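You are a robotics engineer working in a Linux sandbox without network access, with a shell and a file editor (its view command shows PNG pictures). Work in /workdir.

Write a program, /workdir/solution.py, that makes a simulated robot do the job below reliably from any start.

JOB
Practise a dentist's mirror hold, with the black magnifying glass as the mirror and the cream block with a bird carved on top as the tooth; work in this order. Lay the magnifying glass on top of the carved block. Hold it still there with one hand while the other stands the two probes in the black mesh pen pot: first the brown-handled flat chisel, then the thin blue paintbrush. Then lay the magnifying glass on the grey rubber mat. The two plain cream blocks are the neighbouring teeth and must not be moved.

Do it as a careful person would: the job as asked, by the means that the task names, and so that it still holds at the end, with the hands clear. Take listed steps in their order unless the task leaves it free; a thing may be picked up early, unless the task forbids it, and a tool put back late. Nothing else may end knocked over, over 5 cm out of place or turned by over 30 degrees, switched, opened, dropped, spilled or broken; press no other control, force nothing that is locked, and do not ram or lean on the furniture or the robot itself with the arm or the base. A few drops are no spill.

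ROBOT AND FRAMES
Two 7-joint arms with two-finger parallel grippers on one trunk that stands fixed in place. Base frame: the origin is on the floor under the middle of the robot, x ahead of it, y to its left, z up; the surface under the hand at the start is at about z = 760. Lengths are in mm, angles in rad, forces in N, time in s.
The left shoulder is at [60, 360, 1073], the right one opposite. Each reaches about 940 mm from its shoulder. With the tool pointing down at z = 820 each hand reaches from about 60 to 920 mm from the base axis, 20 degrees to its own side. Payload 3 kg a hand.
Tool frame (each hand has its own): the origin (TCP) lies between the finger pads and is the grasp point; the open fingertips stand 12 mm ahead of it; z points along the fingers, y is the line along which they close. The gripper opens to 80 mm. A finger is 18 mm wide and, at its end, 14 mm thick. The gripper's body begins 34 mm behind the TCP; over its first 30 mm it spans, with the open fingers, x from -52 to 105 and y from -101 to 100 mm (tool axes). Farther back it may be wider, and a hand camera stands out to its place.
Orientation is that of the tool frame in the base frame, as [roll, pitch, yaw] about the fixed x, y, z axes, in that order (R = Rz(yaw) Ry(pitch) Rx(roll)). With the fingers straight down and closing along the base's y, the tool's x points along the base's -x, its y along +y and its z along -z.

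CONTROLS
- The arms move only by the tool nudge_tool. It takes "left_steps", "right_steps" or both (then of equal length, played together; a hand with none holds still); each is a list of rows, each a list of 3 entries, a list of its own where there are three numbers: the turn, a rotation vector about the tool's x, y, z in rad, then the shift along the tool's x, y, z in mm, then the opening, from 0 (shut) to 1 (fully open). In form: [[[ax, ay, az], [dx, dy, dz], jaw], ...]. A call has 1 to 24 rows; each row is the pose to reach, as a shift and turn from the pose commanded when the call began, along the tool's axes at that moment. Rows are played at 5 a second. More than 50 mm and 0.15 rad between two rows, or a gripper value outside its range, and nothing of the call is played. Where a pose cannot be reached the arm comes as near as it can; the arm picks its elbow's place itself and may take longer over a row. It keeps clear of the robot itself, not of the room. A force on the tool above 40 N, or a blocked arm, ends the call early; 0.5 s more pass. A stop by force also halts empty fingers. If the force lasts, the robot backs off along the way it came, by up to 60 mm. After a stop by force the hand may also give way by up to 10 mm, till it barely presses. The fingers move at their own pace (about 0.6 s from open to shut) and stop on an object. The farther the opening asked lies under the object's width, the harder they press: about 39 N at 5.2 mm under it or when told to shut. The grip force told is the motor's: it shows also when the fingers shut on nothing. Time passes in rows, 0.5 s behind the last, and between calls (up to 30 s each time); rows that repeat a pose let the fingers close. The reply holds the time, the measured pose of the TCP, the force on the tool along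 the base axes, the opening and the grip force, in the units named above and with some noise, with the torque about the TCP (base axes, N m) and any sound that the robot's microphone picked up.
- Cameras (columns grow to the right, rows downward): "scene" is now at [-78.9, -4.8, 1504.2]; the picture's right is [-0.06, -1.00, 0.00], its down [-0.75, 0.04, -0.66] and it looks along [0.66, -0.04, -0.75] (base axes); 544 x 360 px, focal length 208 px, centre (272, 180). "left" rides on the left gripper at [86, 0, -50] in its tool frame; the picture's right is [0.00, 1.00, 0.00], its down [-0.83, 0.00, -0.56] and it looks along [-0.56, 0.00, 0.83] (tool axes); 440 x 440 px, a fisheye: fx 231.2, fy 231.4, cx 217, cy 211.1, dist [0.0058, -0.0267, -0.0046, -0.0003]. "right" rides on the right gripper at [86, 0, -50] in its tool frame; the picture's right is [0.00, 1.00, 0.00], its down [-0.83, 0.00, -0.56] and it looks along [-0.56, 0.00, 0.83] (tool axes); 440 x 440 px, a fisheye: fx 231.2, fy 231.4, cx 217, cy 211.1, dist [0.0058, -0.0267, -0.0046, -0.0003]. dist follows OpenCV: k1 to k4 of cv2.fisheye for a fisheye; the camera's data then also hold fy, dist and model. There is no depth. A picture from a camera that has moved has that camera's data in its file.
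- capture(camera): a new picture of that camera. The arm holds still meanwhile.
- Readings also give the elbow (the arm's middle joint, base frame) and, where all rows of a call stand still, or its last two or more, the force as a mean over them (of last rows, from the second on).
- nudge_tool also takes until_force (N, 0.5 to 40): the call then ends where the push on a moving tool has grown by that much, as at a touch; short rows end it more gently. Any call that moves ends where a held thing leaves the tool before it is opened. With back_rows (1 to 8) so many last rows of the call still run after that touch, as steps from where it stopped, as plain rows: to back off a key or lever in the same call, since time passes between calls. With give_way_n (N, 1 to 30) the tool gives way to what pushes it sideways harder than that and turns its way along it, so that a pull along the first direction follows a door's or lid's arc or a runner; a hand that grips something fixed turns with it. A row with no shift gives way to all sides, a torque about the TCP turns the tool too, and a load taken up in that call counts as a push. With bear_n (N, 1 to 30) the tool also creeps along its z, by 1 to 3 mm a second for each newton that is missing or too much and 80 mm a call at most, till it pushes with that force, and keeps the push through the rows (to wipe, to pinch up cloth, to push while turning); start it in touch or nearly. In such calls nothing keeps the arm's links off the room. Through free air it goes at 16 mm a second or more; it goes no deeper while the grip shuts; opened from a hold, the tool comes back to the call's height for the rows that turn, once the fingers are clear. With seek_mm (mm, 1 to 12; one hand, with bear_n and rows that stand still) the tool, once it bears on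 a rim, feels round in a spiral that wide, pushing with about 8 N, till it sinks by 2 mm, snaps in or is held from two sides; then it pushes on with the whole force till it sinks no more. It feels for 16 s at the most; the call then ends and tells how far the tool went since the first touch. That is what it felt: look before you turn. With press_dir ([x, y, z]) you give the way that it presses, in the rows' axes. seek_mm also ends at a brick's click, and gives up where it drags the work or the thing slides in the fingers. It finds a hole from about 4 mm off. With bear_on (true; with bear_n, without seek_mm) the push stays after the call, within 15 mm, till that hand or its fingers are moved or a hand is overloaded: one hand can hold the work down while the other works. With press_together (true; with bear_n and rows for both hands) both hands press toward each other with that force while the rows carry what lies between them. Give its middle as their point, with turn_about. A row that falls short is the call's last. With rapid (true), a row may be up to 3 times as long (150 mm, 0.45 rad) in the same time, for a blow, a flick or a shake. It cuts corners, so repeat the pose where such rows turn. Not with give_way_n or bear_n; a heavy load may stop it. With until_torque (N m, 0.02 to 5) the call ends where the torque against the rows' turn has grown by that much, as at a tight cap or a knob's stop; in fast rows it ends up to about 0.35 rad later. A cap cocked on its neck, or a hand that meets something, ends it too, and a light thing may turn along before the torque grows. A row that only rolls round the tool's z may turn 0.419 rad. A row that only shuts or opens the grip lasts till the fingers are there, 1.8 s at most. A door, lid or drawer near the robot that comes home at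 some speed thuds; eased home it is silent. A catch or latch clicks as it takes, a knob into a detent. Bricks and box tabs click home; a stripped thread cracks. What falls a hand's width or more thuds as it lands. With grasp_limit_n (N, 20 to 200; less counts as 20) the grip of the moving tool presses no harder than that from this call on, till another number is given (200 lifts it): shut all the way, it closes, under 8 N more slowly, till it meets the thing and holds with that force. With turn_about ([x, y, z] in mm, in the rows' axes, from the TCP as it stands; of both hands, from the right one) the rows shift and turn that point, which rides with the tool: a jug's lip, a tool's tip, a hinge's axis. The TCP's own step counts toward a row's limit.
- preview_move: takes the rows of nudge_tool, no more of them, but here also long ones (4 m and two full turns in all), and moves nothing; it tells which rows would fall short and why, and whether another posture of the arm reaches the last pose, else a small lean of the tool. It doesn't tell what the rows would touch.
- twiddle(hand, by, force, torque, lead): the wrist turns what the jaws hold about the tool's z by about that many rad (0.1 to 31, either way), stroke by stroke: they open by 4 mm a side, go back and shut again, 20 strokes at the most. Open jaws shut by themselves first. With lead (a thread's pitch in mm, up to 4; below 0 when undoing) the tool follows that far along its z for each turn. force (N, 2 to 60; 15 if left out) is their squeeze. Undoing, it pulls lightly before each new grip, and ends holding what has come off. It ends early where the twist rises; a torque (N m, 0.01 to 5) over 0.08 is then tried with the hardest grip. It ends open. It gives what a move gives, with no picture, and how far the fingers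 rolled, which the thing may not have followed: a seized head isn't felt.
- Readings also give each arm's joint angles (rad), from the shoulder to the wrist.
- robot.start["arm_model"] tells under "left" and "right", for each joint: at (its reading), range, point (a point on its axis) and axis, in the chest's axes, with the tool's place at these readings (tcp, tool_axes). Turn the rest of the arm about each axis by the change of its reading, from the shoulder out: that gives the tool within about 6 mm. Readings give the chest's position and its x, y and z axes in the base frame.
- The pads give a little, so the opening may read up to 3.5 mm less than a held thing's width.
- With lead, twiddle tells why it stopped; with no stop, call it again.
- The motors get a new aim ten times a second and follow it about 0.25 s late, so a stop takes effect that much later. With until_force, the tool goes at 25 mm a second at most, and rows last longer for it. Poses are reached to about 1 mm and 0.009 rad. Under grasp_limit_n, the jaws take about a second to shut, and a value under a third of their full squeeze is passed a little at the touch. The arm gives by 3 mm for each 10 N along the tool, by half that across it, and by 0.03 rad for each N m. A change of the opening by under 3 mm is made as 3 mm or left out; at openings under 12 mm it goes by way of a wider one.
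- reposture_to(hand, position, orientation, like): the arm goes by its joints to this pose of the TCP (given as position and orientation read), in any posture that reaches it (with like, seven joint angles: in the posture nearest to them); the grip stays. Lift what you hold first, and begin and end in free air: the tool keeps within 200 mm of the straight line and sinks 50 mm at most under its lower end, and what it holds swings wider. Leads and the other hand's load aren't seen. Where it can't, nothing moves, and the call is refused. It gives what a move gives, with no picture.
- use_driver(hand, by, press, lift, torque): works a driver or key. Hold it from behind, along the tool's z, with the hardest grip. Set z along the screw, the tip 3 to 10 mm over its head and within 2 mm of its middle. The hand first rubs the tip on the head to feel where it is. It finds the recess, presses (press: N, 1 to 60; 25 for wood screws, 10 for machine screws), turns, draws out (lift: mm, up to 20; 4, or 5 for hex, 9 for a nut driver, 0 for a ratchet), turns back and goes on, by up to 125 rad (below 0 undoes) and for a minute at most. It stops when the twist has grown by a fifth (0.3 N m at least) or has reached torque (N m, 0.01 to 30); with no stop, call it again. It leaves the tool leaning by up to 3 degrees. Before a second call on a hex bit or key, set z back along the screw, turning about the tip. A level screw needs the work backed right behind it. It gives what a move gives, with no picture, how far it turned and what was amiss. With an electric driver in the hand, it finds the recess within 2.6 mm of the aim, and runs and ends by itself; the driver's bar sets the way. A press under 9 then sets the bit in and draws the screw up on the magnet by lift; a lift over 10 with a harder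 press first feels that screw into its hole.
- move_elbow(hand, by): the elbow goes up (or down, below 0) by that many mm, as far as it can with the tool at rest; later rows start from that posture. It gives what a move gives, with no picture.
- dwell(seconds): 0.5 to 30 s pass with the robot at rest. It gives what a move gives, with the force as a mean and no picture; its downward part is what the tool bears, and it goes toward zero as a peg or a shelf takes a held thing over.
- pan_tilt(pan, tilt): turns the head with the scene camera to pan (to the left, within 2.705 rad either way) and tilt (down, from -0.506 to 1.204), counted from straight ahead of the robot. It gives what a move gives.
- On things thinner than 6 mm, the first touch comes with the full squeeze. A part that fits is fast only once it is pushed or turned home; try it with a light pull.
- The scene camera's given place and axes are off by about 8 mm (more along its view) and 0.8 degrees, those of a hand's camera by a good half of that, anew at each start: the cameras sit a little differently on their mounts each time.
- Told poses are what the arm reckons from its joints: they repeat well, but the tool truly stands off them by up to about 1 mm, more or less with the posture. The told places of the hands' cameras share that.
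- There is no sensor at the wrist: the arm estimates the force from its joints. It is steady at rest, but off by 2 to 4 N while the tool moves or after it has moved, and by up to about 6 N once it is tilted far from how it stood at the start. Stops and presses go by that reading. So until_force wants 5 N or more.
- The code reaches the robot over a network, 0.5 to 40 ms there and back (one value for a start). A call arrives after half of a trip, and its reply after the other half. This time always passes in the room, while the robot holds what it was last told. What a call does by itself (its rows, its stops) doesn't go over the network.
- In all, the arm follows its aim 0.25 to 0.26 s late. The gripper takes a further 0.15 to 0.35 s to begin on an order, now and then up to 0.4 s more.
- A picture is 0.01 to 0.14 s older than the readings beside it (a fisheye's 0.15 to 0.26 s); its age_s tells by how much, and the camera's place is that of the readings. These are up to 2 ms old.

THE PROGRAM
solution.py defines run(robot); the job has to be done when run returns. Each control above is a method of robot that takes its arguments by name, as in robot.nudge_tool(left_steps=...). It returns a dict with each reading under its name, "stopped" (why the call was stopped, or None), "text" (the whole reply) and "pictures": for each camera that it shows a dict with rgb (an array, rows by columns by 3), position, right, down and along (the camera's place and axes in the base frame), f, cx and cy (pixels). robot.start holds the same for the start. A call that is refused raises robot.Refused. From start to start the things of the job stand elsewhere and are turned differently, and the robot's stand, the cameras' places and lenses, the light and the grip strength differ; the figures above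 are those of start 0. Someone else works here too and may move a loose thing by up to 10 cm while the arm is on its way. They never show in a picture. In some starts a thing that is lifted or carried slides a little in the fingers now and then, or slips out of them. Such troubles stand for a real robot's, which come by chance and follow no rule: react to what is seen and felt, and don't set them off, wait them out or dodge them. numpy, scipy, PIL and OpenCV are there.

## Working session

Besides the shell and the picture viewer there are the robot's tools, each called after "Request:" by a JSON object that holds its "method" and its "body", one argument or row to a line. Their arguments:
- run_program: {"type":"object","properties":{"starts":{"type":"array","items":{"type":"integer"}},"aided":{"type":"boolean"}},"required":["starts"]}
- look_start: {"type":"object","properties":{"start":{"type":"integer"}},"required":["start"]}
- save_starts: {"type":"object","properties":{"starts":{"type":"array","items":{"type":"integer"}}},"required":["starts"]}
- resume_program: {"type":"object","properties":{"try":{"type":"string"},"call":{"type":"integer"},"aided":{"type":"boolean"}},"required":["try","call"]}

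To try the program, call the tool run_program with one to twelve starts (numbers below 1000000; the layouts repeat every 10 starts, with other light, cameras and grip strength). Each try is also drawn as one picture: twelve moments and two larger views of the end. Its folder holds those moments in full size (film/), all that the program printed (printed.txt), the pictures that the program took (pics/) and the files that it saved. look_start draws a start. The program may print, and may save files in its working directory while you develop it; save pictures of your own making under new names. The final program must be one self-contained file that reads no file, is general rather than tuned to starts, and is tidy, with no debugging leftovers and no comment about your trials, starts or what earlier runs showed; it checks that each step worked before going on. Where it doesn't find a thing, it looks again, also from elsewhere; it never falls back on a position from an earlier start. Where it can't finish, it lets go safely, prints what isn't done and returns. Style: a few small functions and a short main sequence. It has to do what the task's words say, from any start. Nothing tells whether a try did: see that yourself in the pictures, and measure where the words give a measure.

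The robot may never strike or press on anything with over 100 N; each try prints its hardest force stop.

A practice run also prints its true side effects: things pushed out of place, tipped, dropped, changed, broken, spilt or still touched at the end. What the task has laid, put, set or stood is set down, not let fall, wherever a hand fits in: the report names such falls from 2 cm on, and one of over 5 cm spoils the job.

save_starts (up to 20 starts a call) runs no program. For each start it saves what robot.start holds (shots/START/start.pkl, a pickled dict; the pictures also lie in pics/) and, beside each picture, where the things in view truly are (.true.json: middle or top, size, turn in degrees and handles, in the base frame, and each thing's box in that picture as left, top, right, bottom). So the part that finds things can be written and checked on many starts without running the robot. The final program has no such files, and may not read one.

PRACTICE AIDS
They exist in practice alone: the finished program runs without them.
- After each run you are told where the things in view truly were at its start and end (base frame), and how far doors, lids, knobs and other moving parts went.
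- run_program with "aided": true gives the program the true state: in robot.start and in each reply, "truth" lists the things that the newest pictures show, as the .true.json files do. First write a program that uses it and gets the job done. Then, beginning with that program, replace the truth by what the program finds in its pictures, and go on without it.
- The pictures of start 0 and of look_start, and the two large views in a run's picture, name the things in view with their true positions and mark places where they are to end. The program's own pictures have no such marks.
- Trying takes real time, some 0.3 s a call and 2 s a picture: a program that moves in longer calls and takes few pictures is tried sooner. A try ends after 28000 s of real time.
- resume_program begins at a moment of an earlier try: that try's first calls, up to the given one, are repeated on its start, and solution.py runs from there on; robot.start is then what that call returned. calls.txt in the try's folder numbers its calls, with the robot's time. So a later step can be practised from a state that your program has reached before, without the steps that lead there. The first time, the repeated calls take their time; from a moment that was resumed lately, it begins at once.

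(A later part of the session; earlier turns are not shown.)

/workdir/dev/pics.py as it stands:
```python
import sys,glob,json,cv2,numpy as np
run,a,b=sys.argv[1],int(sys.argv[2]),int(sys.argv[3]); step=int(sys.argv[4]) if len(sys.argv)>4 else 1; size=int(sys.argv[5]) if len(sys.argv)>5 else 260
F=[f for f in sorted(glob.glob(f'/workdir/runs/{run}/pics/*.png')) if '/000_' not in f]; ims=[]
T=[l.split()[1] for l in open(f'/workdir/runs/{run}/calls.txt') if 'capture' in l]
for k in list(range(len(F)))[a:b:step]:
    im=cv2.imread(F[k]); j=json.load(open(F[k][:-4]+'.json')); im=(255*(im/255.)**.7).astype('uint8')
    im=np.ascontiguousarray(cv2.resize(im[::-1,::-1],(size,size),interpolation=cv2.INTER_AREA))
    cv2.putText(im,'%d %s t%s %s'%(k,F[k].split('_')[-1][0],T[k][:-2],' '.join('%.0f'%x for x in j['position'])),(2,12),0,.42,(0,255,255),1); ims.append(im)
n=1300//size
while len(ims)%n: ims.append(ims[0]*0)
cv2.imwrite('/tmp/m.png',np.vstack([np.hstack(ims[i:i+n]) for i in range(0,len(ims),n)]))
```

View /tmp/m121.png

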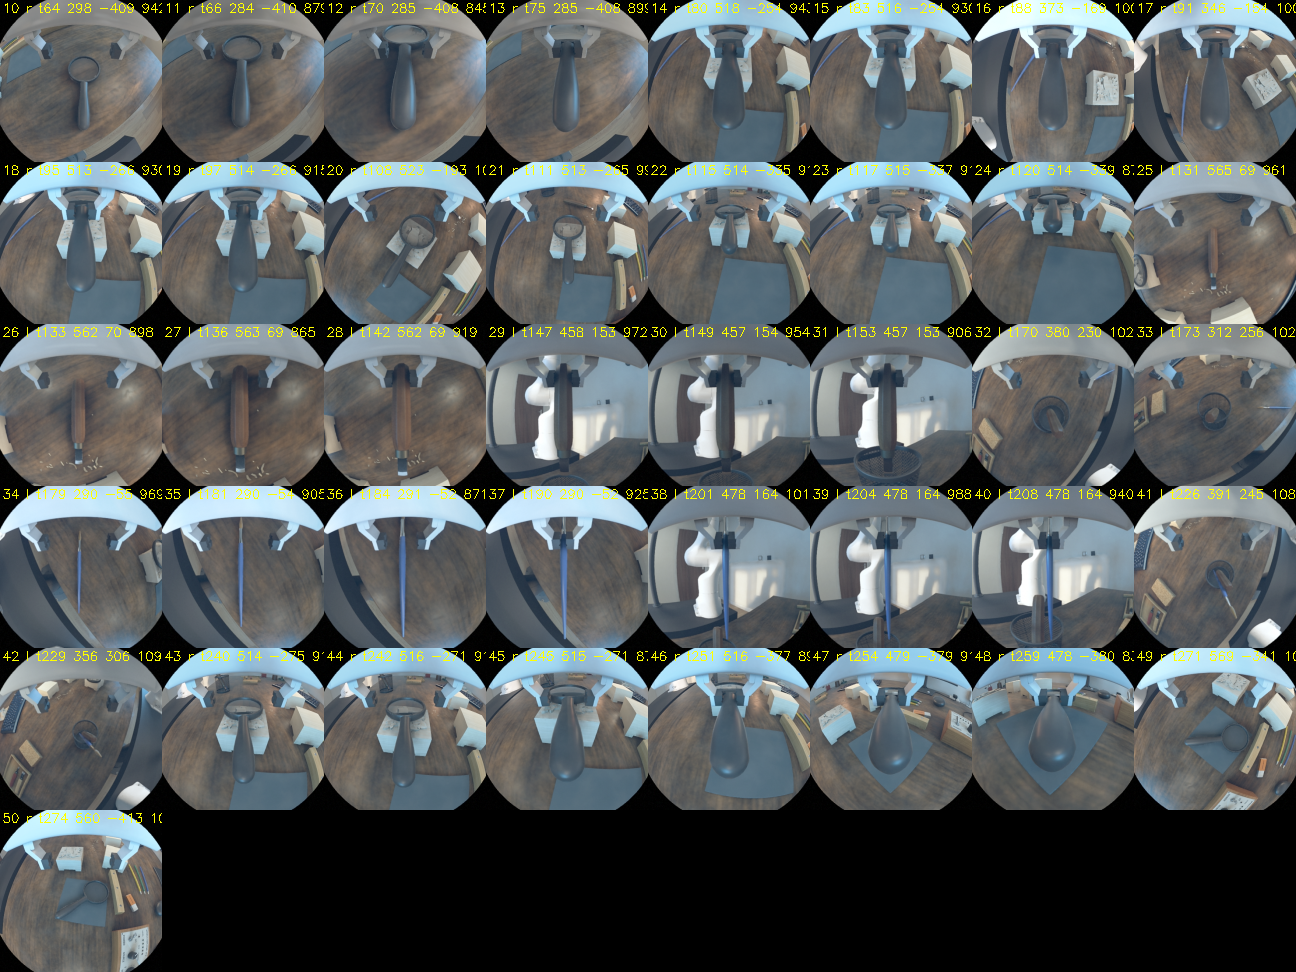

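View /tmp/m122.png

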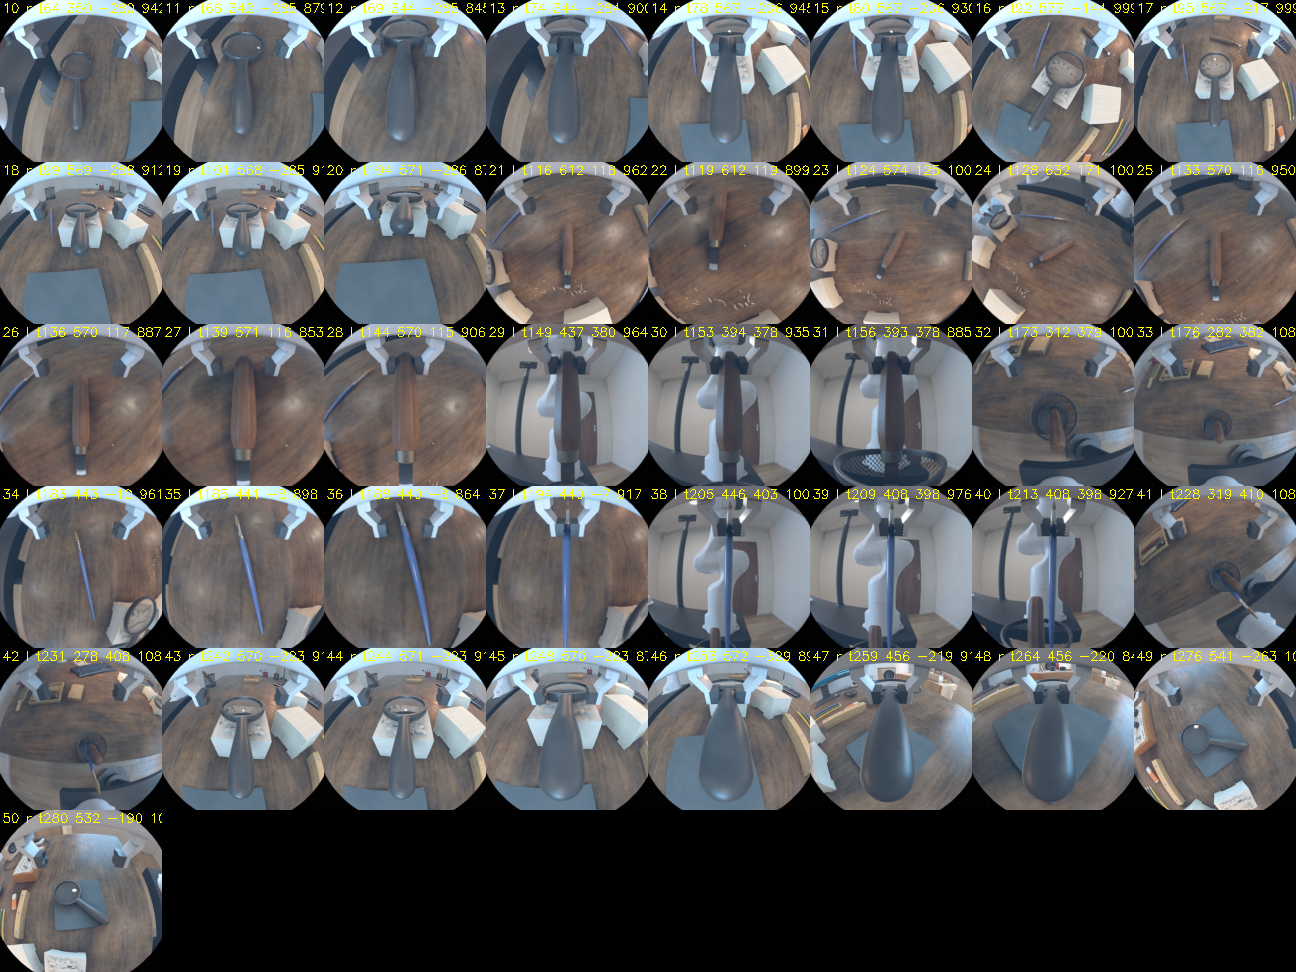

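View /tmp/m125.png

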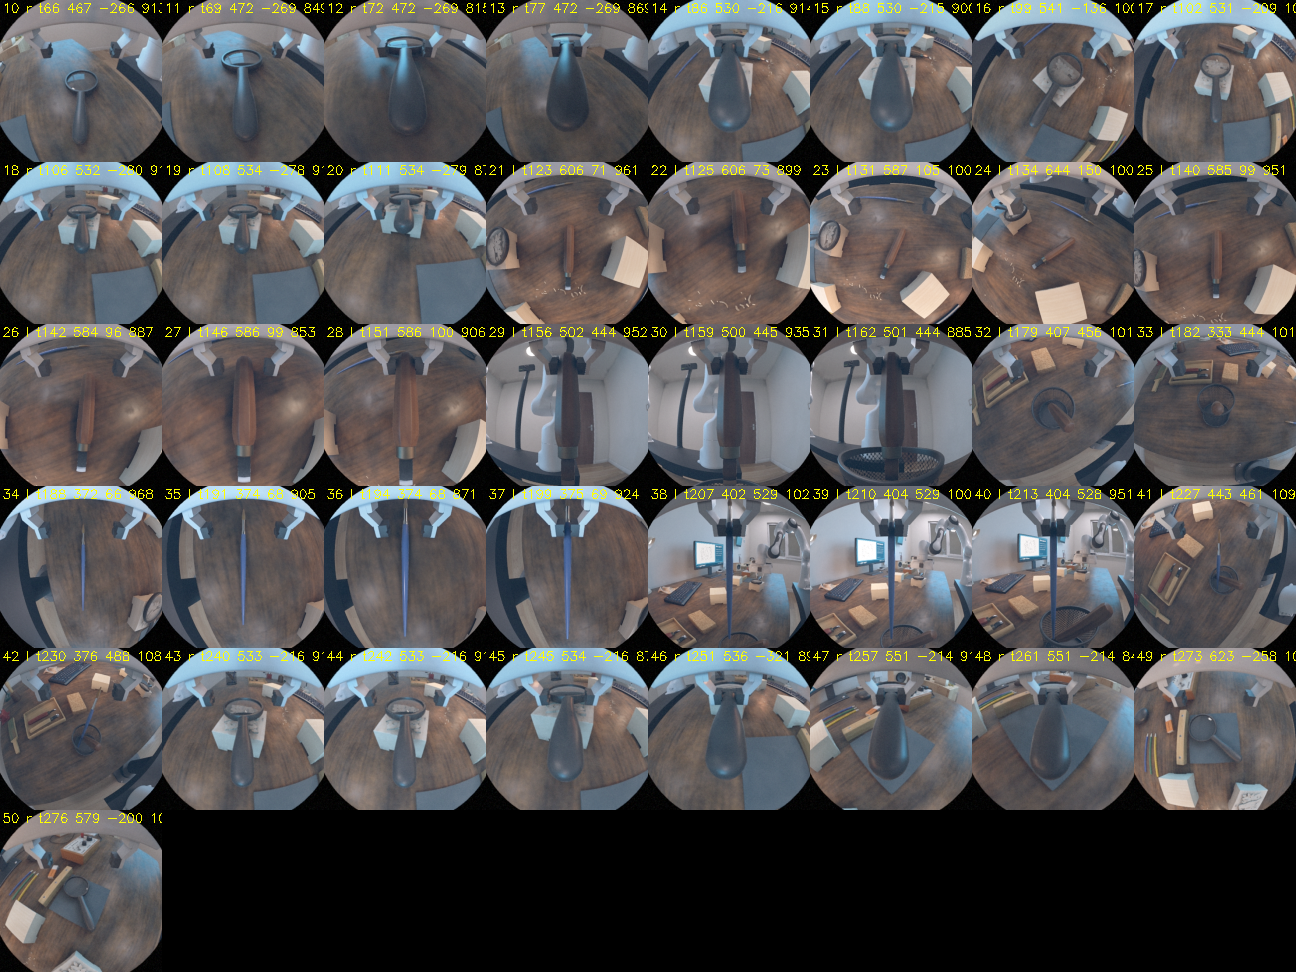

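View /tmp/m127.png

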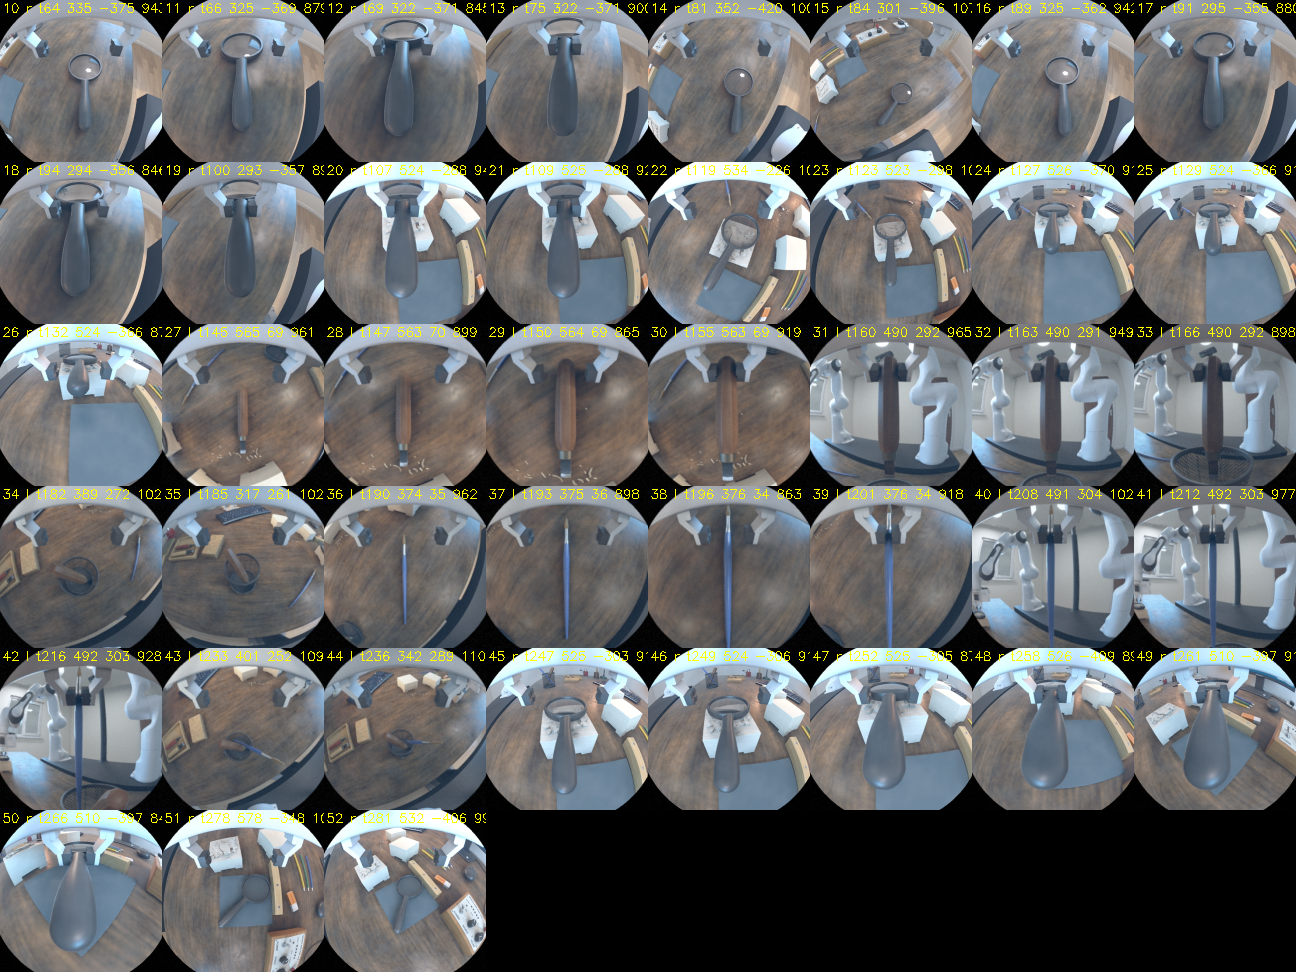

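```bash
cd /workdir && python dev/pics.py 037_start121 12 20 1 325; cp /tmp/m.png /tmp/m121b.png; python dev/pics.py 037_start121 13 16 1 430
```

```text
(no output)
```

View /tmp/m.png

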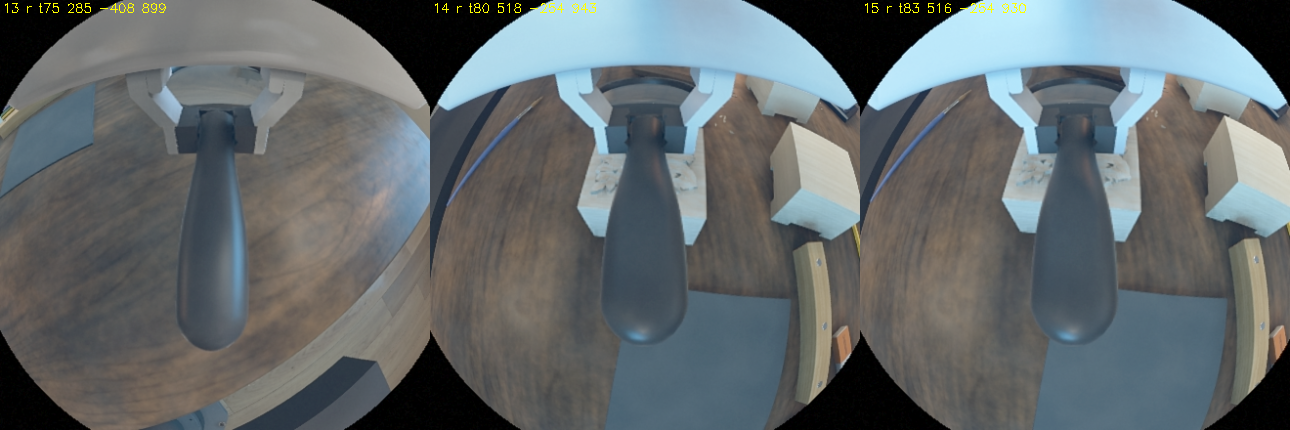

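Request:
{"method": "run_program", "body": {
  "starts": [130,131,132,133,134,135,136,137,138,139]
}}

```text
start 130: the program ran to its end; ended at 316 s after 251 calls; force stops 0; side effects: none; picture: runs/038_start130/film.png
truly, at the start (base frame, mm): magnifying glass middle [379.0, -279.0, 769.0], turned 96.0 degrees; carved bird block middle [433.0, -74.0, 791.0], turned -70.0 degrees; flat chisel middle [509.0, 71.0, 771.0], turned -25.0 degrees; pen pot middle [419.0, 201.0, 809.0], turned -170.0 degrees; art brush middle [210.0, 317.0, 765.0], turned -97.0 degrees; rubber carving mat middle [530.0, -285.0, 761.0], turned -87.0 degrees; plain basswood block middle [680.0, 50.0, 791.0], turned -90.0 degrees; plain basswood block middle [592.0, -141.0, 791.0], turned -21.0 degrees; sanding block middle [515.0, 385.0, 775.0], turned -10.0 degrees; function key middle [727.0, 342.0, 776.0], slid to -0.0 (shut 0.0, open 3.0); control key middle [715.0, 362.0, 776.0], slid to -0.0 (shut 0.0, open 3.0); alt key middle [740.0, 322.0, 776.0], slid to -0.0 (shut 0.0, open 3.0); shift key middle [736.0, 364.0, 778.0], slid to -0.0 (shut 0.0, open 3.0); letter z key middle [752.0, 338.0, 778.0], slid to -0.0 (shut 0.0, open 3.0); letter x key middle [763.0, 322.0, 778.0], slid to -0.0 (shut 0.0, open 3.0); space bar middle [779.0, 261.0, 776.0], slid to -0.0 (shut 0.0, open 3.0)
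truly, at the end (base frame, mm): magnifying glass middle [525.0, -291.0, 772.0], turned 48.0 degrees; carved bird block middle [433.0, -74.0, 791.0], turned -70.0 degrees; flat chisel middle [415.0, 201.0, 828.0], turned 12.0 degrees; pen pot middle [419.0, 201.0, 809.0], turned -169.0 degrees; art brush middle [394.0, 181.0, 859.0], turned -161.0 degrees; rubber carving mat middle [530.0, -285.0, 761.0], turned -87.0 degrees; plain basswood block middle [680.0, 50.0, 791.0], turned -90.0 degrees; plain basswood block middle [592.0, -141.0, 791.0], turned -21.0 degrees; sanding block middle [515.0, 385.0, 775.0], turned -10.0 degrees; source knob middle [632.0, -489.0, 822.0], turned to 0.0 degrees (shut 0.0, open 70.0); wide gouge middle [490.0, 555.0, 776.0], turned -88.0 degrees; volume knob middle [635.0, -545.0, 822.0], turned to 0.0 degrees (shut 0.0, open 270.0); narrow gouge middle [532.0, 555.0, 776.0], turned -92.0 degrees; amplifier middle [650.0, -500.0, 787.0], turned -90.0 degrees; tool tray middle [535.0, 555.0, 771.0], turned -90.0 degrees; eraser middle [680.0, -330.0, 766.0], turned -70.0 degrees
truly, parts that move: function key slides from 0 (shut) to 3 (open) mm: -0 at the start, -0 to -0 on the way, -0 at the end; control key slides from 0 (shut) to 3 (open) mm: -0 at the start, -0 to -0 on the way, -0 at the end; alt key slides from 0 (shut) to 3 (open) mm: -0 at the start, -0 to -0 on the way, -0 at the end; shift key slides from 0 (shut) to 3 (open) mm: -0 at the start, -0 to -0 on the way, -0 at the end; letter z key slides from 0 (shut) to 3 (open) mm: -0 at the start, -0 to -0 on the way, -0 at the end; letter x key slides from 0 (shut) to 3 (open) mm: -0 at the start, -0 to -0 on the way, -0 at the end; space bar slides from 0 (shut) to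 3 (open) mm: -0 at the start, -0 to -0 on the way, -0 at the end; amplifier power switch turns from -22 (shut) to 22 (open) degrees: -22 at the start, -22 to -22 on the way, -22 at the end
The job is done.

start 131: the program ran to its end; ended at 274 s after 219 calls; force stops 0; side effects: none; picture: runs/038_start131/film.png
truly, at the start (base frame, mm): magnifying glass middle [353.0, -448.0, 769.0], turned -32.0 degrees; carved bird block middle [516.0, -146.0, 791.0], turned -6.0 degrees; flat chisel middle [559.0, 71.0, 771.0], turned -25.0 degrees; pen pot middle [393.0, 207.0, 809.0], turned 57.0 degrees; art brush middle [292.0, -51.0, 765.0], turned 60.0 degrees; rubber carving mat middle [565.0, -314.0, 761.0], turned 81.0 degrees; plain basswood block middle [730.0, 50.0, 791.0], turned -90.0 degrees; plain basswood block middle [698.0, -139.0, 791.0], turned -16.0 degrees; amplifier power switch middle [679.0, -439.0, 823.0], turned to -22.0 degrees (shut -22.0, open 22.0); source knob middle [682.0, -489.0, 822.0], turned to 0.0 degrees (shut 0.0, open 70.0); volume knob middle [685.0, -545.0, 822.0], turned to 0.0 degrees (shut 0.0, open 270.0); speaker plug middle [727.0, -552.0, 826.0], turned -90.0 degrees; amplifier middle [700.0, -500.0, 787.0], turned -90.0 degrees; eraser middle [730.0, -330.0, 766.0], turned -70.0 degrees; space bar middle [829.0, 262.0, 776.0], slid to -0.0 (shut 0.0, open 3.0); alt key middle [790.0, 322.0, 776.0], slid to -0.0 (shut 0.0, open 3.0)
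truly, at the end (base frame, mm): magnifying glass middle [557.0, -319.0, 772.0], turned 34.0 degrees; carved bird block middle [516.0, -146.0, 791.0], turned -6.0 degrees; flat chisel middle [376.0, 219.0, 838.0], turned -34.0 degrees; pen pot middle [393.0, 207.0, 809.0], turned 57.0 degrees; art brush middle [362.0, 209.0, 857.0], turned 162.0 degrees; rubber carving mat middle [565.0, -314.0, 761.0], turned 81.0 degrees; plain basswood block middle [730.0, 50.0, 791.0], turned -90.0 degrees; plain basswood block middle [698.0, -139.0, 791.0], turned -16.0 degrees; sanding block middle [565.0, 385.0, 775.0], turned -10.0 degrees; source knob middle [682.0, -489.0, 822.0], turned to 0.0 degrees (shut 0.0, open 70.0); wide gouge middle [540.0, 555.0, 776.0], turned -88.0 degrees; narrow gouge middle [582.0, 555.0, 776.0], turned -92.0 degrees; volume knob middle [685.0, -545.0, 822.0], turned to 0.0 degrees (shut 0.0, open 270.0); tool tray middle [585.0, 555.0, 771.0], turned -90.0 degrees; amplifier middle [700.0, -500.0, 787.0], turned -90.0 degrees; speaker plug middle [727.0, -552.0, 826.0], turned -90.0 degrees
truly, parts that move: amplifier power switch turns from -22 (shut) to 22 (open) degrees: -22 at the start, -22 to -22 on the way, -22 at the end; source knob turns from 0 (shut) to 70 (open) degrees: 0 at the start, 0 to 0 on the way, 0 at the end; volume knob turns from 0 (shut) to 270 (open) degrees: 0 at the start, 0 to 0 on the way, 0 at the end; space bar slides from 0 (shut) to 3 (open) mm: -0 at the start, -0 to -0 on the way, -0 at the end; alt key slides from 0 (shut) to 3 (open) mm: -0 at the start, -0 to -0 on the way, -0 at the end; function key slides from 0 (shut) to 3 (open) mm: -0 at the start, -0 to -0 on the way, -0 at the end; letter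 c key slides from 0 (shut) to 3 (open) mm: -0 at the start, -0 to -0 on the way, -0 at the end; control key slides from 0 (shut) to 3 (open) mm: -0 at the start, -0 to -0 on the way, -0 at the end
The job is done.

start 132: the program ran to its end; ended at 275 s after 202 calls; force stops 0; side effects: none; picture: runs/038_start132/film.png
truly, at the start (base frame, mm): magnifying glass middle [324.0, -206.0, 769.0], turned 103.0 degrees; carved bird block middle [568.0, -98.0, 791.0], turned 87.0 degrees; flat chisel middle [609.0, 121.0, 771.0], turned -25.0 degrees; pen pot middle [321.0, 378.0, 809.0], turned -92.0 degrees; art brush middle [449.0, 8.0, 765.0], turned 108.0 degrees; rubber carving mat middle [538.0, -284.0, 761.0], turned -82.0 degrees; plain basswood block middle [780.0, 100.0, 791.0], turned -90.0 degrees; plain basswood block middle [696.0, -92.0, 791.0], turned 23.0 degrees; sanding block middle [615.0, 435.0, 775.0], turned -10.0 degrees; amplifier power switch middle [729.0, -389.0, 823.0], turned to -22.0 degrees (shut -22.0, open 22.0)
truly, at the end (base frame, mm): magnifying glass middle [533.0, -280.0, 772.0], turned -39.0 degrees; carved bird block middle [568.0, -98.0, 791.0], turned 87.0 degrees; flat chisel middle [305.0, 386.0, 836.0], turned -24.0 degrees; pen pot middle [320.0, 378.0, 809.0], turned -92.0 degrees; art brush middle [290.0, 375.0, 858.0], turned 165.0 degrees; rubber carving mat middle [538.0, -284.0, 761.0], turned -82.0 degrees; plain basswood block middle [780.0, 100.0, 791.0], turned -90.0 degrees; plain basswood block middle [696.0, -92.0, 791.0], turned 23.0 degrees; sanding block middle [615.0, 435.0, 775.0], turned -10.0 degrees; source knob middle [732.0, -439.0, 822.0], turned to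 0.0 degrees (shut 0.0, open 70.0); volume knob middle [735.0, -495.0, 822.0], turned to 0.0 degrees (shut 0.0, open 270.0); wide gouge middle [590.0, 605.0, 776.0], turned -88.0 degrees; amplifier middle [750.0, -450.0, 787.0], turned -90.0 degrees; narrow gouge middle [632.0, 605.0, 776.0], turned -92.0 degrees; speaker plug middle [777.0, -503.0, 826.0], turned -90.0 degrees; tool tray middle [635.0, 605.0, 771.0], turned -90.0 degrees
truly, parts that move: amplifier power switch turns from -22 (shut) to 22 (open) degrees: -22 at the start, -22 to -22 on the way, -22 at the end; space bar slides from 0 (shut) to 3 (open) mm: -0 at the start, -0 to -0 on the way, -0 at the end; alt key slides from 0 (shut) to 3 (open) mm: -0 at the start, -0 to -0 on the way, -0 at the end; function key slides from 0 (shut) to 3 (open) mm: -0 at the start, -0 to -0 on the way, -0 at the end; alt graph key slides from 0 (shut) to 3 (open) mm: -0 at the start, -0 to -0 on the way, -0 at the end; letter v key slides from 0 (shut) to 3 (open) mm: -0 at the start, -0 to -0 on the way, -0 at the end; control key slides from 0 (shut) to 3 (open) mm: -0 at the start, -0 to -0 on the way, -0 at the end; letter b key slides from 0 (shut) to 3 (open) mm: -0 at the start, -0 to -0 on the way, -0 at the end
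The job is done.

start 133: the program ran to its end; ended at 272 s after 212 calls; force stops 0; side effects: none; picture: runs/038_start133/film.png
truly, at the start (base frame, mm): magnifying glass middle [364.0, -72.0, 769.0], turned -22.0 degrees; carved bird block middle [570.0, -87.0, 791.0], turned -180.0 degrees; flat chisel middle [609.0, 21.0, 771.0], turned -25.0 degrees; pen pot middle [441.0, 298.0, 809.0], turned 25.0 degrees; art brush middle [391.0, 100.0, 765.0], turned -31.0 degrees; rubber carving mat middle [630.0, -335.0, 761.0], turned -87.0 degrees; plain basswood block middle [694.0, 155.0, 791.0], turned 1.0 degrees; plain basswood block middle [740.0, -202.0, 791.0], turned 175.0 degrees; eraser middle [780.0, -380.0, 766.0], turned -70.0 degrees; sanding block middle [615.0, 335.0, 775.0], turned -10.0 degrees; source knob middle [732.0, -539.0, 822.0], turned to 0.0 degrees (shut 0.0, open 70.0); pencil middle [836.0, -271.0, 764.0], turned -87.0 degrees; pencil middle [865.0, -270.0, 764.0], turned -92.0 degrees
truly, at the end (base frame, mm): magnifying glass middle [622.0, -340.0, 772.0], turned 47.0 degrees; carved bird block middle [570.0, -87.0, 791.0], turned -180.0 degrees; flat chisel middle [424.0, 308.0, 837.0], turned -39.0 degrees; pen pot middle [441.0, 298.0, 809.0], turned 25.0 degrees; art brush middle [412.0, 292.0, 857.0], turned -178.0 degrees; rubber carving mat middle [630.0, -335.0, 761.0], turned -87.0 degrees; plain basswood block middle [694.0, 155.0, 791.0], turned 1.0 degrees; plain basswood block middle [740.0, -202.0, 791.0], turned 175.0 degrees; sanding block middle [615.0, 335.0, 775.0], turned -10.0 degrees; wide gouge middle [590.0, 505.0, 776.0], turned -88.0 degrees; narrow gouge middle [632.0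, 505.0, 776.0], turned -92.0 degrees; tool tray middle [635.0, 505.0, 771.0], turned -90.0 degrees; source knob middle [732.0, -539.0, 822.0], turned to 0.0 degrees (shut 0.0, open 70.0); volume knob middle [735.0, -595.0, 822.0], turned to 0.0 degrees (shut 0.0, open 270.0)
truly, parts that move: source knob turns from 0 (shut) to 70 (open) degrees: 0 at the start, 0 to 0 on the way, 0 at the end; function key slides from 0 (shut) to 3 (open) mm: -0 at the start, -0 to -0 on the way, -0 at the end; control key slides from 0 (shut) to 3 (open) mm: -0 at the start, -0 to -0 on the way, -0 at the end; alt key slides from 0 (shut) to 3 (open) mm: -0 at the start, -0 to -0 on the way, -0 at the end; shift key slides from 0 (shut) to 3 (open) mm: -0 at the start, -0 to -0 on the way, -0 at the end; letter z key slides from 0 (shut) to 3 (open) mm: -0 at the start, -0 to -0 on the way, -0 at the end; letter x key slides from 0 (shut) to 3 (open) mm: -0 at the start, -0 to -0 on the way, -0 at the end; space bar slides from 0 (shut) to 3 (open) mm: -0 at the start, -0 to -0 on the way, -0 at the end
The job is done.

start 134: the program ran to its end; ended at 385 s after 297 calls; force stops 0; side effects: chip was pushed out of place; picture: runs/038_start134/film.png
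truly, at the start (base frame, mm): magnifying glass middle [420.0, -435.0, 769.0], turned 112.0 degrees; carved bird block middle [570.0, -79.0, 791.0], turned -112.0 degrees; flat chisel middle [609.0, 71.0, 771.0], turned -25.0 degrees; pen pot middle [333.0, 322.0, 809.0], turned 128.0 degrees; art brush middle [465.0, 34.0, 765.0], turned -79.0 degrees; rubber carving mat middle [617.0, -302.0, 761.0], turned 103.0 degrees; plain basswood block middle [644.0, 204.0, 791.0], turned 135.0 degrees; plain basswood block middle [745.0, -141.0, 791.0], turned -102.0 degrees; eraser middle [780.0, -330.0, 766.0], turned -70.0 degrees
truly, at the end (base frame, mm): magnifying glass middle [611.0, -297.0, 772.0], turned -34.0 degrees; carved bird block middle [570.0, -79.0, 791.0], turned -112.0 degrees; flat chisel middle [315.0, 333.0, 829.0], turned -5.0 degrees; pen pot middle [319.0, 328.0, 809.0], turned 119.0 degrees; art brush middle [290.0, 320.0, 858.0], turned -180.0 degrees; rubber carving mat middle [617.0, -302.0, 761.0], turned 103.0 degrees; plain basswood block middle [644.0, 204.0, 791.0], turned 135.0 degrees; plain basswood block middle [745.0, -141.0, 791.0], turned -102.0 degrees; sanding block middle [615.0, 385.0, 775.0], turned -10.0 degrees; wide gouge middle [590.0, 555.0, 776.0], turned -88.0 degrees; source knob middle [732.0, -489.0, 822.0], turned to 0.0 degrees (shut 0.0, open 70.0); narrow gouge middle [632.0, 555.0, 776.0], turned -92.0 degrees; tool tray middle [635.0, 555.0, 771.0], turned -90.0 degrees; volume knob middle [735.0, -545.0, 822.0], turned to 0.0 degrees (shut 0.0, open 270.0); amplifier middle [750.0, -500.0, 787.0], turned -90.0 degrees; speaker plug middle [777.0, -552.0, 826.0], turned -90.0 degrees
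truly, parts that move: alt key slides from 0 (shut) to 3 (open) mm: -0 at the start, -0 to -0 on the way, -0 at the end; function key slides from 0 (shut) to 3 (open) mm: -0 at the start, -0 to -0 on the way, -0 at the end; control key slides from 0 (shut) to 3 (open) mm: -0 at the start, -0 to -0 on the way, -0 at the end; space bar slides from 0 (shut) to 3 (open) mm: -0 at the start, -0 to -0 on the way, -0 at the end; letter x key slides from 0 (shut) to 3 (open) mm: -0 at the start, -0 to -0 on the way, -0 at the end; letter z key slides from 0 (shut) to 3 (open) mm: -0 at the start, -0 to -0 on the way, -0 at the end; letter c key slides from 0 (shut) to 3 (open) mm: -0 at the start, -0 to -0 on the way, -0 at the end; shift key slides from 0 (shut) to 3 (open) mm: -0 at the start, -0 to -0 on the way, -0 at the end
The job is done.

start 135: the program ran to its end; ended at 274 s after 202 calls; force stops 0; side effects: none; picture: runs/038_start135/film.png
truly, at the start (base frame, mm): magnifying glass middle [427.0, -354.0, 769.0], turned -117.0 degrees; carved bird block middle [531.0, -91.0, 791.0], turned -103.0 degrees; flat chisel middle [609.0, 71.0, 771.0], turned -25.0 degrees; pen pot middle [428.0, 444.0, 809.0], turned -79.0 degrees; art brush middle [374.0, 70.0, 765.0], turned 79.0 degrees; rubber carving mat middle [630.0, -285.0, 761.0], turned -87.0 degrees; plain basswood block middle [683.0, 190.0, 791.0], turned -47.0 degrees; plain basswood block middle [730.0, -125.0, 791.0], turned -172.0 degrees; sanding block middle [615.0, 385.0, 775.0], turned -10.0 degrees; amplifier power switch middle [729.0, -439.0, 823.0], turned to -22.0 degrees (shut -22.0, open 22.0); eraser middle [780.0, -330.0, 766.0], turned -70.0 degrees
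truly, at the end (base frame, mm): magnifying glass middle [624.0, -280.0, 772.0], turned -41.0 degrees; carved bird block middle [531.0, -91.0, 791.0], turned -103.0 degrees; flat chisel middle [432.0, 442.0, 827.0], turned 165.0 degrees; pen pot middle [428.0, 444.0, 809.0], turned -79.0 degrees; art brush middle [397.0, 453.0, 860.0], turned -169.0 degrees; rubber carving mat middle [630.0, -285.0, 761.0], turned -87.0 degrees; plain basswood block middle [683.0, 190.0, 791.0], turned -47.0 degrees; plain basswood block middle [730.0, -125.0, 791.0], turned -172.0 degrees; sanding block middle [615.0, 385.0, 775.0], turned -10.0 degrees; wide gouge middle [590.0, 555.0, 776.0], turned -88.0 degrees; source knob middle [732.0, -489.0, 822.0], turned to 0.0 degrees (shut 0.0, open 70.0); narrow gouge middle [632.0, 555.0, 776.0], turned -92.0 degrees; tool tray middle [635.0, 555.0, 771.0], turned -90.0 degrees; volume knob middle [735.0, -545.0, 822.0], turned to 0.0 degrees (shut 0.0, open 270.0); amplifier middle [750.0, -500.0, 787.0], turned -90.0 degrees; speaker plug middle [777.0, -553.0, 826.0], turned -90.0 degrees
truly, parts that move: amplifier power switch turns from -22 (shut) to 22 (open) degrees: -22 at the start, -22 to -22 on the way, -22 at the end; alt key slides from 0 (shut) to 3 (open) mm: -0 at the start, -0 to -0 on the way, -0 at the end; function key slides from 0 (shut) to 3 (open) mm: -0 at the start, -0 to -0 on the way, -0 at the end; control key slides from 0 (shut) to 3 (open) mm: -0 at the start, -0 to -0 on the way, -0 at the end; space bar slides from 0 (shut) to 3 (open) mm: -0 at the start, -0 to -0 on the way, -0 at the end; letter x key slides from 0 (shut) to 3 (open) mm: -0 at the start, -0 to -0 on the way, -0 at the end; letter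 z key slides from 0 (shut) to 3 (open) mm: -0 at the start, -0 to -0 on the way, -0 at the end; letter c key slides from 0 (shut) to 3 (open) mm: -0 at the start, -0 to -0 on the way, -0 at the end
The job is done.

start 136: the program ran to its end; ended at 261 s after 200 calls; force stops 0; side effects: none; picture: runs/038_start136/film.png
truly, at the start (base frame, mm): magnifying glass middle [274.0, -140.0, 769.0], turned 123.0 degrees; carved bird block middle [465.0, -59.0, 791.0], turned -145.0 degrees; flat chisel middle [509.0, 71.0, 771.0], turned -25.0 degrees; pen pot middle [359.0, 316.0, 809.0], turned 73.0 degrees; art brush middle [362.0, 131.0, 765.0], turned -80.0 degrees; rubber carving mat middle [530.0, -285.0, 761.0], turned -87.0 degrees; plain basswood block middle [680.0, 50.0, 791.0], turned -90.0 degrees; plain basswood block middle [639.0, -133.0, 791.0], turned 49.0 degrees; sanding block middle [515.0, 385.0, 775.0], turned -10.0 degrees; amplifier power switch middle [629.0, -439.0, 823.0], turned to -22.0 degrees (shut -22.0, open 22.0); eraser middle [680.0, -330.0, 766.0], turned -70.0 degrees; control key middle [715.0, 362.0, 776.0], slid to -0.0 (shut 0.0, open 3.0); function key middle [727.0, 342.0, 776.0], slid to -0.0 (shut 0.0, open 3.0); pencil middle [736.0, -220.0, 764.0], turned -87.0 degrees; alt key middle [740.0, 322.0, 776.0], slid to -0.0 (shut 0.0, open 3.0); shift key middle [736.0, 364.0, 778.0], slid to -0.0 (shut 0.0, open 3.0)
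truly, at the end (base frame, mm): magnifying glass middle [524.0, -282.0, 772.0], turned -41.0 degrees; carved bird block middle [465.0, -59.0, 791.0], turned -145.0 degrees; flat chisel middle [338.0, 313.0, 838.0], turned 14.0 degrees; pen pot middle [359.0, 316.0, 809.0], turned 74.0 degrees; art brush middle [337.0, 295.0, 857.0], turned -151.0 degrees; rubber carving mat middle [530.0, -285.0, 761.0], turned -87.0 degrees; plain basswood block middle [680.0, 50.0, 791.0], turned -90.0 degrees; plain basswood block middle [639.0, -133.0, 791.0], turned 49.0 degrees; sanding block middle [515.0, 385.0, 775.0], turned -10.0 degrees; source knob middle [632.0, -489.0, 822.0], turned to 0.0 degrees (shut 0.0, open 70.0); volume knob middle [635.0, -545.0, 822.0], turned to 0.0 degrees (shut 0.0, open 270.0); wide gouge middle [490.0, 555.0, 776.0], turned -88.0 degrees; narrow gouge middle [532.0, 555.0, 776.0], turned -92.0 degrees; amplifier middle [650.0, -500.0, 787.0], turned -90.0 degrees; tool tray middle [535.0, 555.0, 771.0], turned -90.0 degrees; eraser middle [680.0, -330.0, 766.0], turned -70.0 degrees
truly, parts that move: amplifier power switch turns from -22 (shut) to 22 (open) degrees: -22 at the start, -22 to -22 on the way, -22 at the end; control key slides from 0 (shut) to 3 (open) mm: -0 at the start, -0 to -0 on the way, -0 at the end; function key slides from 0 (shut) to 3 (open) mm: -0 at the start, -0 to -0 on the way, -0 at the end; alt key slides from 0 (shut) to 3 (open) mm: -0 at the start, -0 to -0 on the way, -0 at the end; shift key slides from 0 (shut) to 3 (open) mm: -0 at the start, -0 to -0 on the way, -0 at the end; source knob turns from 0 (shut) to 70 (open) degrees: 0 at the start, 0 to 0 on the way, 0 at the end; space bar slides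 from 0 (shut) to 3 (open) mm: -0 at the start, -0 to -0 on the way, -0 at the end; letter b key slides from 0 (shut) to 3 (open) mm: -0 at the start, -0 to -0 on the way, -0 at the end
The job is done.

start 137: the program ran to its end; ended at 273 s after 219 calls; force stops 0; side effects: none; picture: runs/038_start137/film.png
truly, at the start (base frame, mm): magnifying glass middle [350.0, -445.0, 769.0], turned -72.0 degrees; carved bird block middle [526.0, -181.0, 791.0], turned -171.0 degrees; flat chisel middle [559.0, 71.0, 771.0], turned -25.0 degrees; pen pot middle [411.0, 263.0, 809.0], turned 100.0 degrees; art brush middle [383.0, 23.0, 765.0], turned -53.0 degrees; rubber carving mat middle [585.0, -321.0, 761.0], turned -178.0 degrees; plain basswood block middle [730.0, 50.0, 791.0], turned -90.0 degrees; plain basswood block middle [693.0, -122.0, 791.0], turned 112.0 degrees; amplifier power switch middle [679.0, -439.0, 823.0], turned to -22.0 degrees (shut -22.0, open 22.0); source knob middle [682.0, -489.0, 822.0], turned to 0.0 degrees (shut 0.0, open 70.0); volume knob middle [685.0, -545.0, 822.0], turned to 0.0 degrees (shut 0.0, open 270.0); amplifier middle [700.0, -500.0, 787.0], turned -90.0 degrees; speaker plug middle [727.0, -552.0, 826.0], turned -90.0 degrees; eraser middle [730.0, -330.0, 766.0], turned -70.0 degrees
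truly, at the end (base frame, mm): magnifying glass middle [578.0, -327.0, 772.0], turned 46.0 degrees; carved bird block middle [526.0, -181.0, 791.0], turned -171.0 degrees; flat chisel middle [408.0, 261.0, 828.0], turned 41.0 degrees; pen pot middle [411.0, 263.0, 809.0], turned 100.0 degrees; art brush middle [399.0, 233.0, 859.0], turned -132.0 degrees; rubber carving mat middle [585.0, -321.0, 761.0], turned -178.0 degrees; plain basswood block middle [730.0, 50.0, 791.0], turned -90.0 degrees; plain basswood block middle [693.0, -122.0, 791.0], turned 112.0 degrees; sanding block middle [565.0, 385.0, 775.0], turned -10.0 degrees; source knob middle [682.0, -489.0, 822.0], turned to 0.0 degrees (shut 0.0, open 70.0); wide gouge middle [540.0, 555.0, 776.0], turned -88.0 degrees; narrow gouge middle [582.0, 555.0, 776.0], turned -92.0 degrees; volume knob middle [685.0, -545.0, 822.0], turned to 0.0 degrees (shut 0.0, open 270.0); tool tray middle [585.0, 555.0, 771.0], turned -90.0 degrees; amplifier middle [700.0, -500.0, 787.0], turned -90.0 degrees; speaker plug middle [727.0, -552.0, 826.0], turned -90.0 degrees
truly, parts that move: amplifier power switch turns from -22 (shut) to 22 (open) degrees: -22 at the start, -22 to -22 on the way, -22 at the end; source knob turns from 0 (shut) to 70 (open) degrees: 0 at the start, 0 to 0 on the way, 0 at the end; volume knob turns from 0 (shut) to 270 (open) degrees: 0 at the start, 0 to 0 on the way, 0 at the end; alt key slides from 0 (shut) to 3 (open) mm: -0 at the start, -0 to -0 on the way, -0 at the end; space bar slides from 0 (shut) to 3 (open) mm: -0 at the start, -0 to -0 on the way, -0 at the end; function key slides from 0 (shut) to 3 (open) mm: -0 at the start, -0 to -0 on the way, -0 at the end; control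 key slides from 0 (shut) to 3 (open) mm: -0 at the start, -0 to -0 on the way, -0 at the end; letter c key slides from 0 (shut) to 3 (open) mm: -0 at the start, -0 to -0 on the way, -0 at the end
The job is done.

start 138: the program ran to its end; ended at 267 s after 204 calls; force stops 0; side effects: none; picture: runs/038_start138/film.png
truly, at the start (base frame, mm): magnifying glass middle [378.0, -320.0, 769.0], turned -16.0 degrees; carved bird block middle [641.0, -78.0, 791.0], turned -174.0 degrees; flat chisel middle [609.0, 121.0, 771.0], turned -25.0 degrees; pen pot middle [414.0, 483.0, 809.0], turned -172.0 degrees; art brush middle [323.0, 183.0, 765.0], turned 106.0 degrees; rubber carving mat middle [623.0, -277.0, 761.0], turned -90.0 degrees; plain basswood block middle [780.0, 100.0, 791.0], turned -90.0 degrees; plain basswood block middle [761.0, -111.0, 791.0], turned 85.0 degrees; amplifier power switch middle [729.0, -389.0, 823.0], turned to -22.0 degrees (shut -22.0, open 22.0); source knob middle [732.0, -439.0, 822.0], turned to 0.0 degrees (shut 0.0, open 70.0); sanding block middle [615.0, 435.0, 775.0], turned -10.0 degrees; eraser middle [780.0, -280.0, 766.0], turned -70.0 degrees; volume knob middle [735.0, -495.0, 822.0], turned to 0.0 degrees (shut 0.0, open 270.0); amplifier middle [750.0, -450.0, 787.0], turned -90.0 degrees; speaker plug middle [777.0, -503.0, 826.0], turned -90.0 degrees
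truly, at the end (base frame, mm): magnifying glass middle [617.0, -272.0, 772.0], turned -45.0 degrees; carved bird block middle [641.0, -78.0, 791.0], turned -174.0 degrees; flat chisel middle [411.0, 480.0, 828.0], turned 38.0 degrees; pen pot middle [414.0, 483.0, 809.0], turned -172.0 degrees; art brush middle [383.0, 476.0, 859.0], turned -147.0 degrees; rubber carving mat middle [623.0, -277.0, 761.0], turned -90.0 degrees; plain basswood block middle [780.0, 100.0, 791.0], turned -90.0 degrees; plain basswood block middle [761.0, -111.0, 791.0], turned 85.0 degrees; sanding block middle [615.0, 435.0, 775.0], turned -10.0 degrees; source knob middle [732.0, -439.0, 822.0], turned to 0.0 degrees (shut 0.0, open 70.0); volume knob middle [735.0, -495.0, 822.0], turned to 0.0 degrees (shut 0.0, open 270.0); wide gouge middle [590.0, 605.0, 776.0], turned -88.0 degrees; amplifier middle [750.0, -450.0, 787.0], turned -90.0 degrees; narrow gouge middle [632.0, 605.0, 776.0], turned -92.0 degrees; speaker plug middle [777.0, -503.0, 826.0], turned -90.0 degrees; tool tray middle [635.0, 605.0, 771.0], turned -90.0 degrees
truly, parts that move: amplifier power switch turns from -22 (shut) to 22 (open) degrees: -22 at the start, -22 to -22 on the way, -22 at the end; source knob turns from 0 (shut) to 70 (open) degrees: 0 at the start, 0 to 0 on the way, 0 at the end; volume knob turns from 0 (shut) to 270 (open) degrees: 0 at the start, 0 to 0 on the way, 0 at the end; space bar slides from 0 (shut) to 3 (open) mm: -0 at the start, -0 to -0 on the way, -0 at the end; alt key slides from 0 (shut) to 3 (open) mm: -0 at the start, -0 to -0 on the way, -0 at the end; function key slides from 0 (shut) to 3 (open) mm: -0 at the start, -0 to -0 on the way, -0 at the end; alt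 graph key slides from 0 (shut) to 3 (open) mm: -0 at the start, -0 to -0 on the way, -0 at the end; letter v key slides from 0 (shut) to 3 (open) mm: -0 at the start, -0 to -0 on the way, -0 at the end
The job is done.

start 139: the program ran to its end; ended at 398 s after 314 calls; force stops 0; side effects: none; picture: runs/038_start139/film.png
truly, at the start (base frame, mm): magnifying glass middle [359.0, -150.0, 769.0], turned 154.0 degrees; carved bird block middle [586.0, -150.0, 791.0], turned 165.0 degrees; flat chisel middle [559.0, 71.0, 771.0], turned -25.0 degrees; pen pot middle [329.0, 439.0, 809.0], turned 158.0 degrees; art brush middle [363.0, 56.0, 765.0], turned -117.0 degrees; rubber carving mat middle [554.0, -300.0, 761.0], turned 80.0 degrees; plain basswood block middle [730.0, 50.0, 791.0], turned -90.0 degrees; plain basswood block middle [710.0, -100.0, 791.0], turned -90.0 degrees; sanding block middle [565.0, 385.0, 775.0], turned -10.0 degrees; function key middle [777.0, 342.0, 776.0], slid to -0.0 (shut 0.0, open 3.0); control key middle [765.0, 362.0, 776.0], slid to -0.0 (shut 0.0, open 3.0); alt key middle [790.0, 322.0, 776.0], slid to -0.0 (shut 0.0, open 3.0); shift key middle [786.0, 364.0, 778.0], slid to -0.0 (shut 0.0, open 3.0); letter z key middle [802.0, 338.0, 778.0], slid to -0.0 (shut 0.0, open 3.0); letter x key middle [813.0, 322.0, 778.0], slid to -0.0 (shut 0.0, open 3.0); letter c key middle [823.0, 306.0, 778.0], slid to -0.0 (shut 0.0, open 3.0)
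truly, at the end (base frame, mm): magnifying glass middle [547.0, -306.0, 772.0], turned 36.0 degrees; carved bird block middle [586.0, -150.0, 791.0], turned 165.0 degrees; flat chisel middle [312.0, 430.0, 837.0], turned 37.0 degrees; pen pot middle [329.0, 439.0, 809.0], turned 158.0 degrees; art brush middle [316.0, 411.0, 857.0], turned -129.0 degrees; rubber carving mat middle [554.0, -300.0, 761.0], turned 80.0 degrees; plain basswood block middle [730.0, 50.0, 791.0], turned -90.0 degrees; plain basswood block middle [710.0, -100.0, 791.0], turned -90.0 degrees; sanding block middle [565.0, 385.0, 775.0], turned -10.0 degrees; source knob middle [682.0, -489.0, 822.0], turned to 0.0 degrees (shut 0.0, open 70.0); wide gouge middle [540.0, 555.0, 776.0], turned -88.0 degrees; narrow gouge middle [582.0, 555.0, 776.0], turned -92.0 degrees; volume knob middle [685.0, -545.0, 822.0], turned to 0.0 degrees (shut 0.0, open 270.0); tool tray middle [585.0, 555.0, 771.0], turned -90.0 degrees; amplifier middle [700.0, -500.0, 787.0], turned -90.0 degrees; speaker plug middle [727.0, -552.0, 826.0], turned -90.0 degrees
truly, parts that move: function key slides from 0 (shut) to 3 (open) mm: -0 at the start, -0 to -0 on the way, -0 at the end; control key slides from 0 (shut) to 3 (open) mm: -0 at the start, -0 to -0 on the way, -0 at the end; alt key slides from 0 (shut) to 3 (open) mm: -0 at the start, -0 to -0 on the way, -0 at the end; shift key slides from 0 (shut) to 3 (open) mm: -0 at the start, -0 to -0 on the way, -0 at the end; letter z key slides from 0 (shut) to 3 (open) mm: -0 at the start, -0 to -0 on the way, -0 at the end; letter x key slides from 0 (shut) to 3 (open) mm: -0 at the start, -0 to -0 on the way, -0 at the end; letter c key slides from 0 (shut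) to 3 (open) mm: -0 at the start, -0 to -0 on the way, -0 at the end; source knob turns from 0 (shut) to 70 (open) degrees: 0 at the start, 0 to 0 on the way, 0 at the end
The job is done.
```

```bash
cd /workdir; for s in 130 131 132 133 134 135 136 137 138 139; do echo -n "$s:$(( $(ls runs/038_start$s/pics/*.png | wc -l) - 3 )) "; done; python dev/pics.py 038_start134 21 66 1 162; cp /tmp/m.png /tmp/m134.png;  python dev/pics.py 038_start139 10 74 1 144; cp /tmp/m.png /tmp/m139.png
```

```text
130:55 131:51 132:47 133:49 134:70 135:47 136:47 137:51 138:47 139:73 
```

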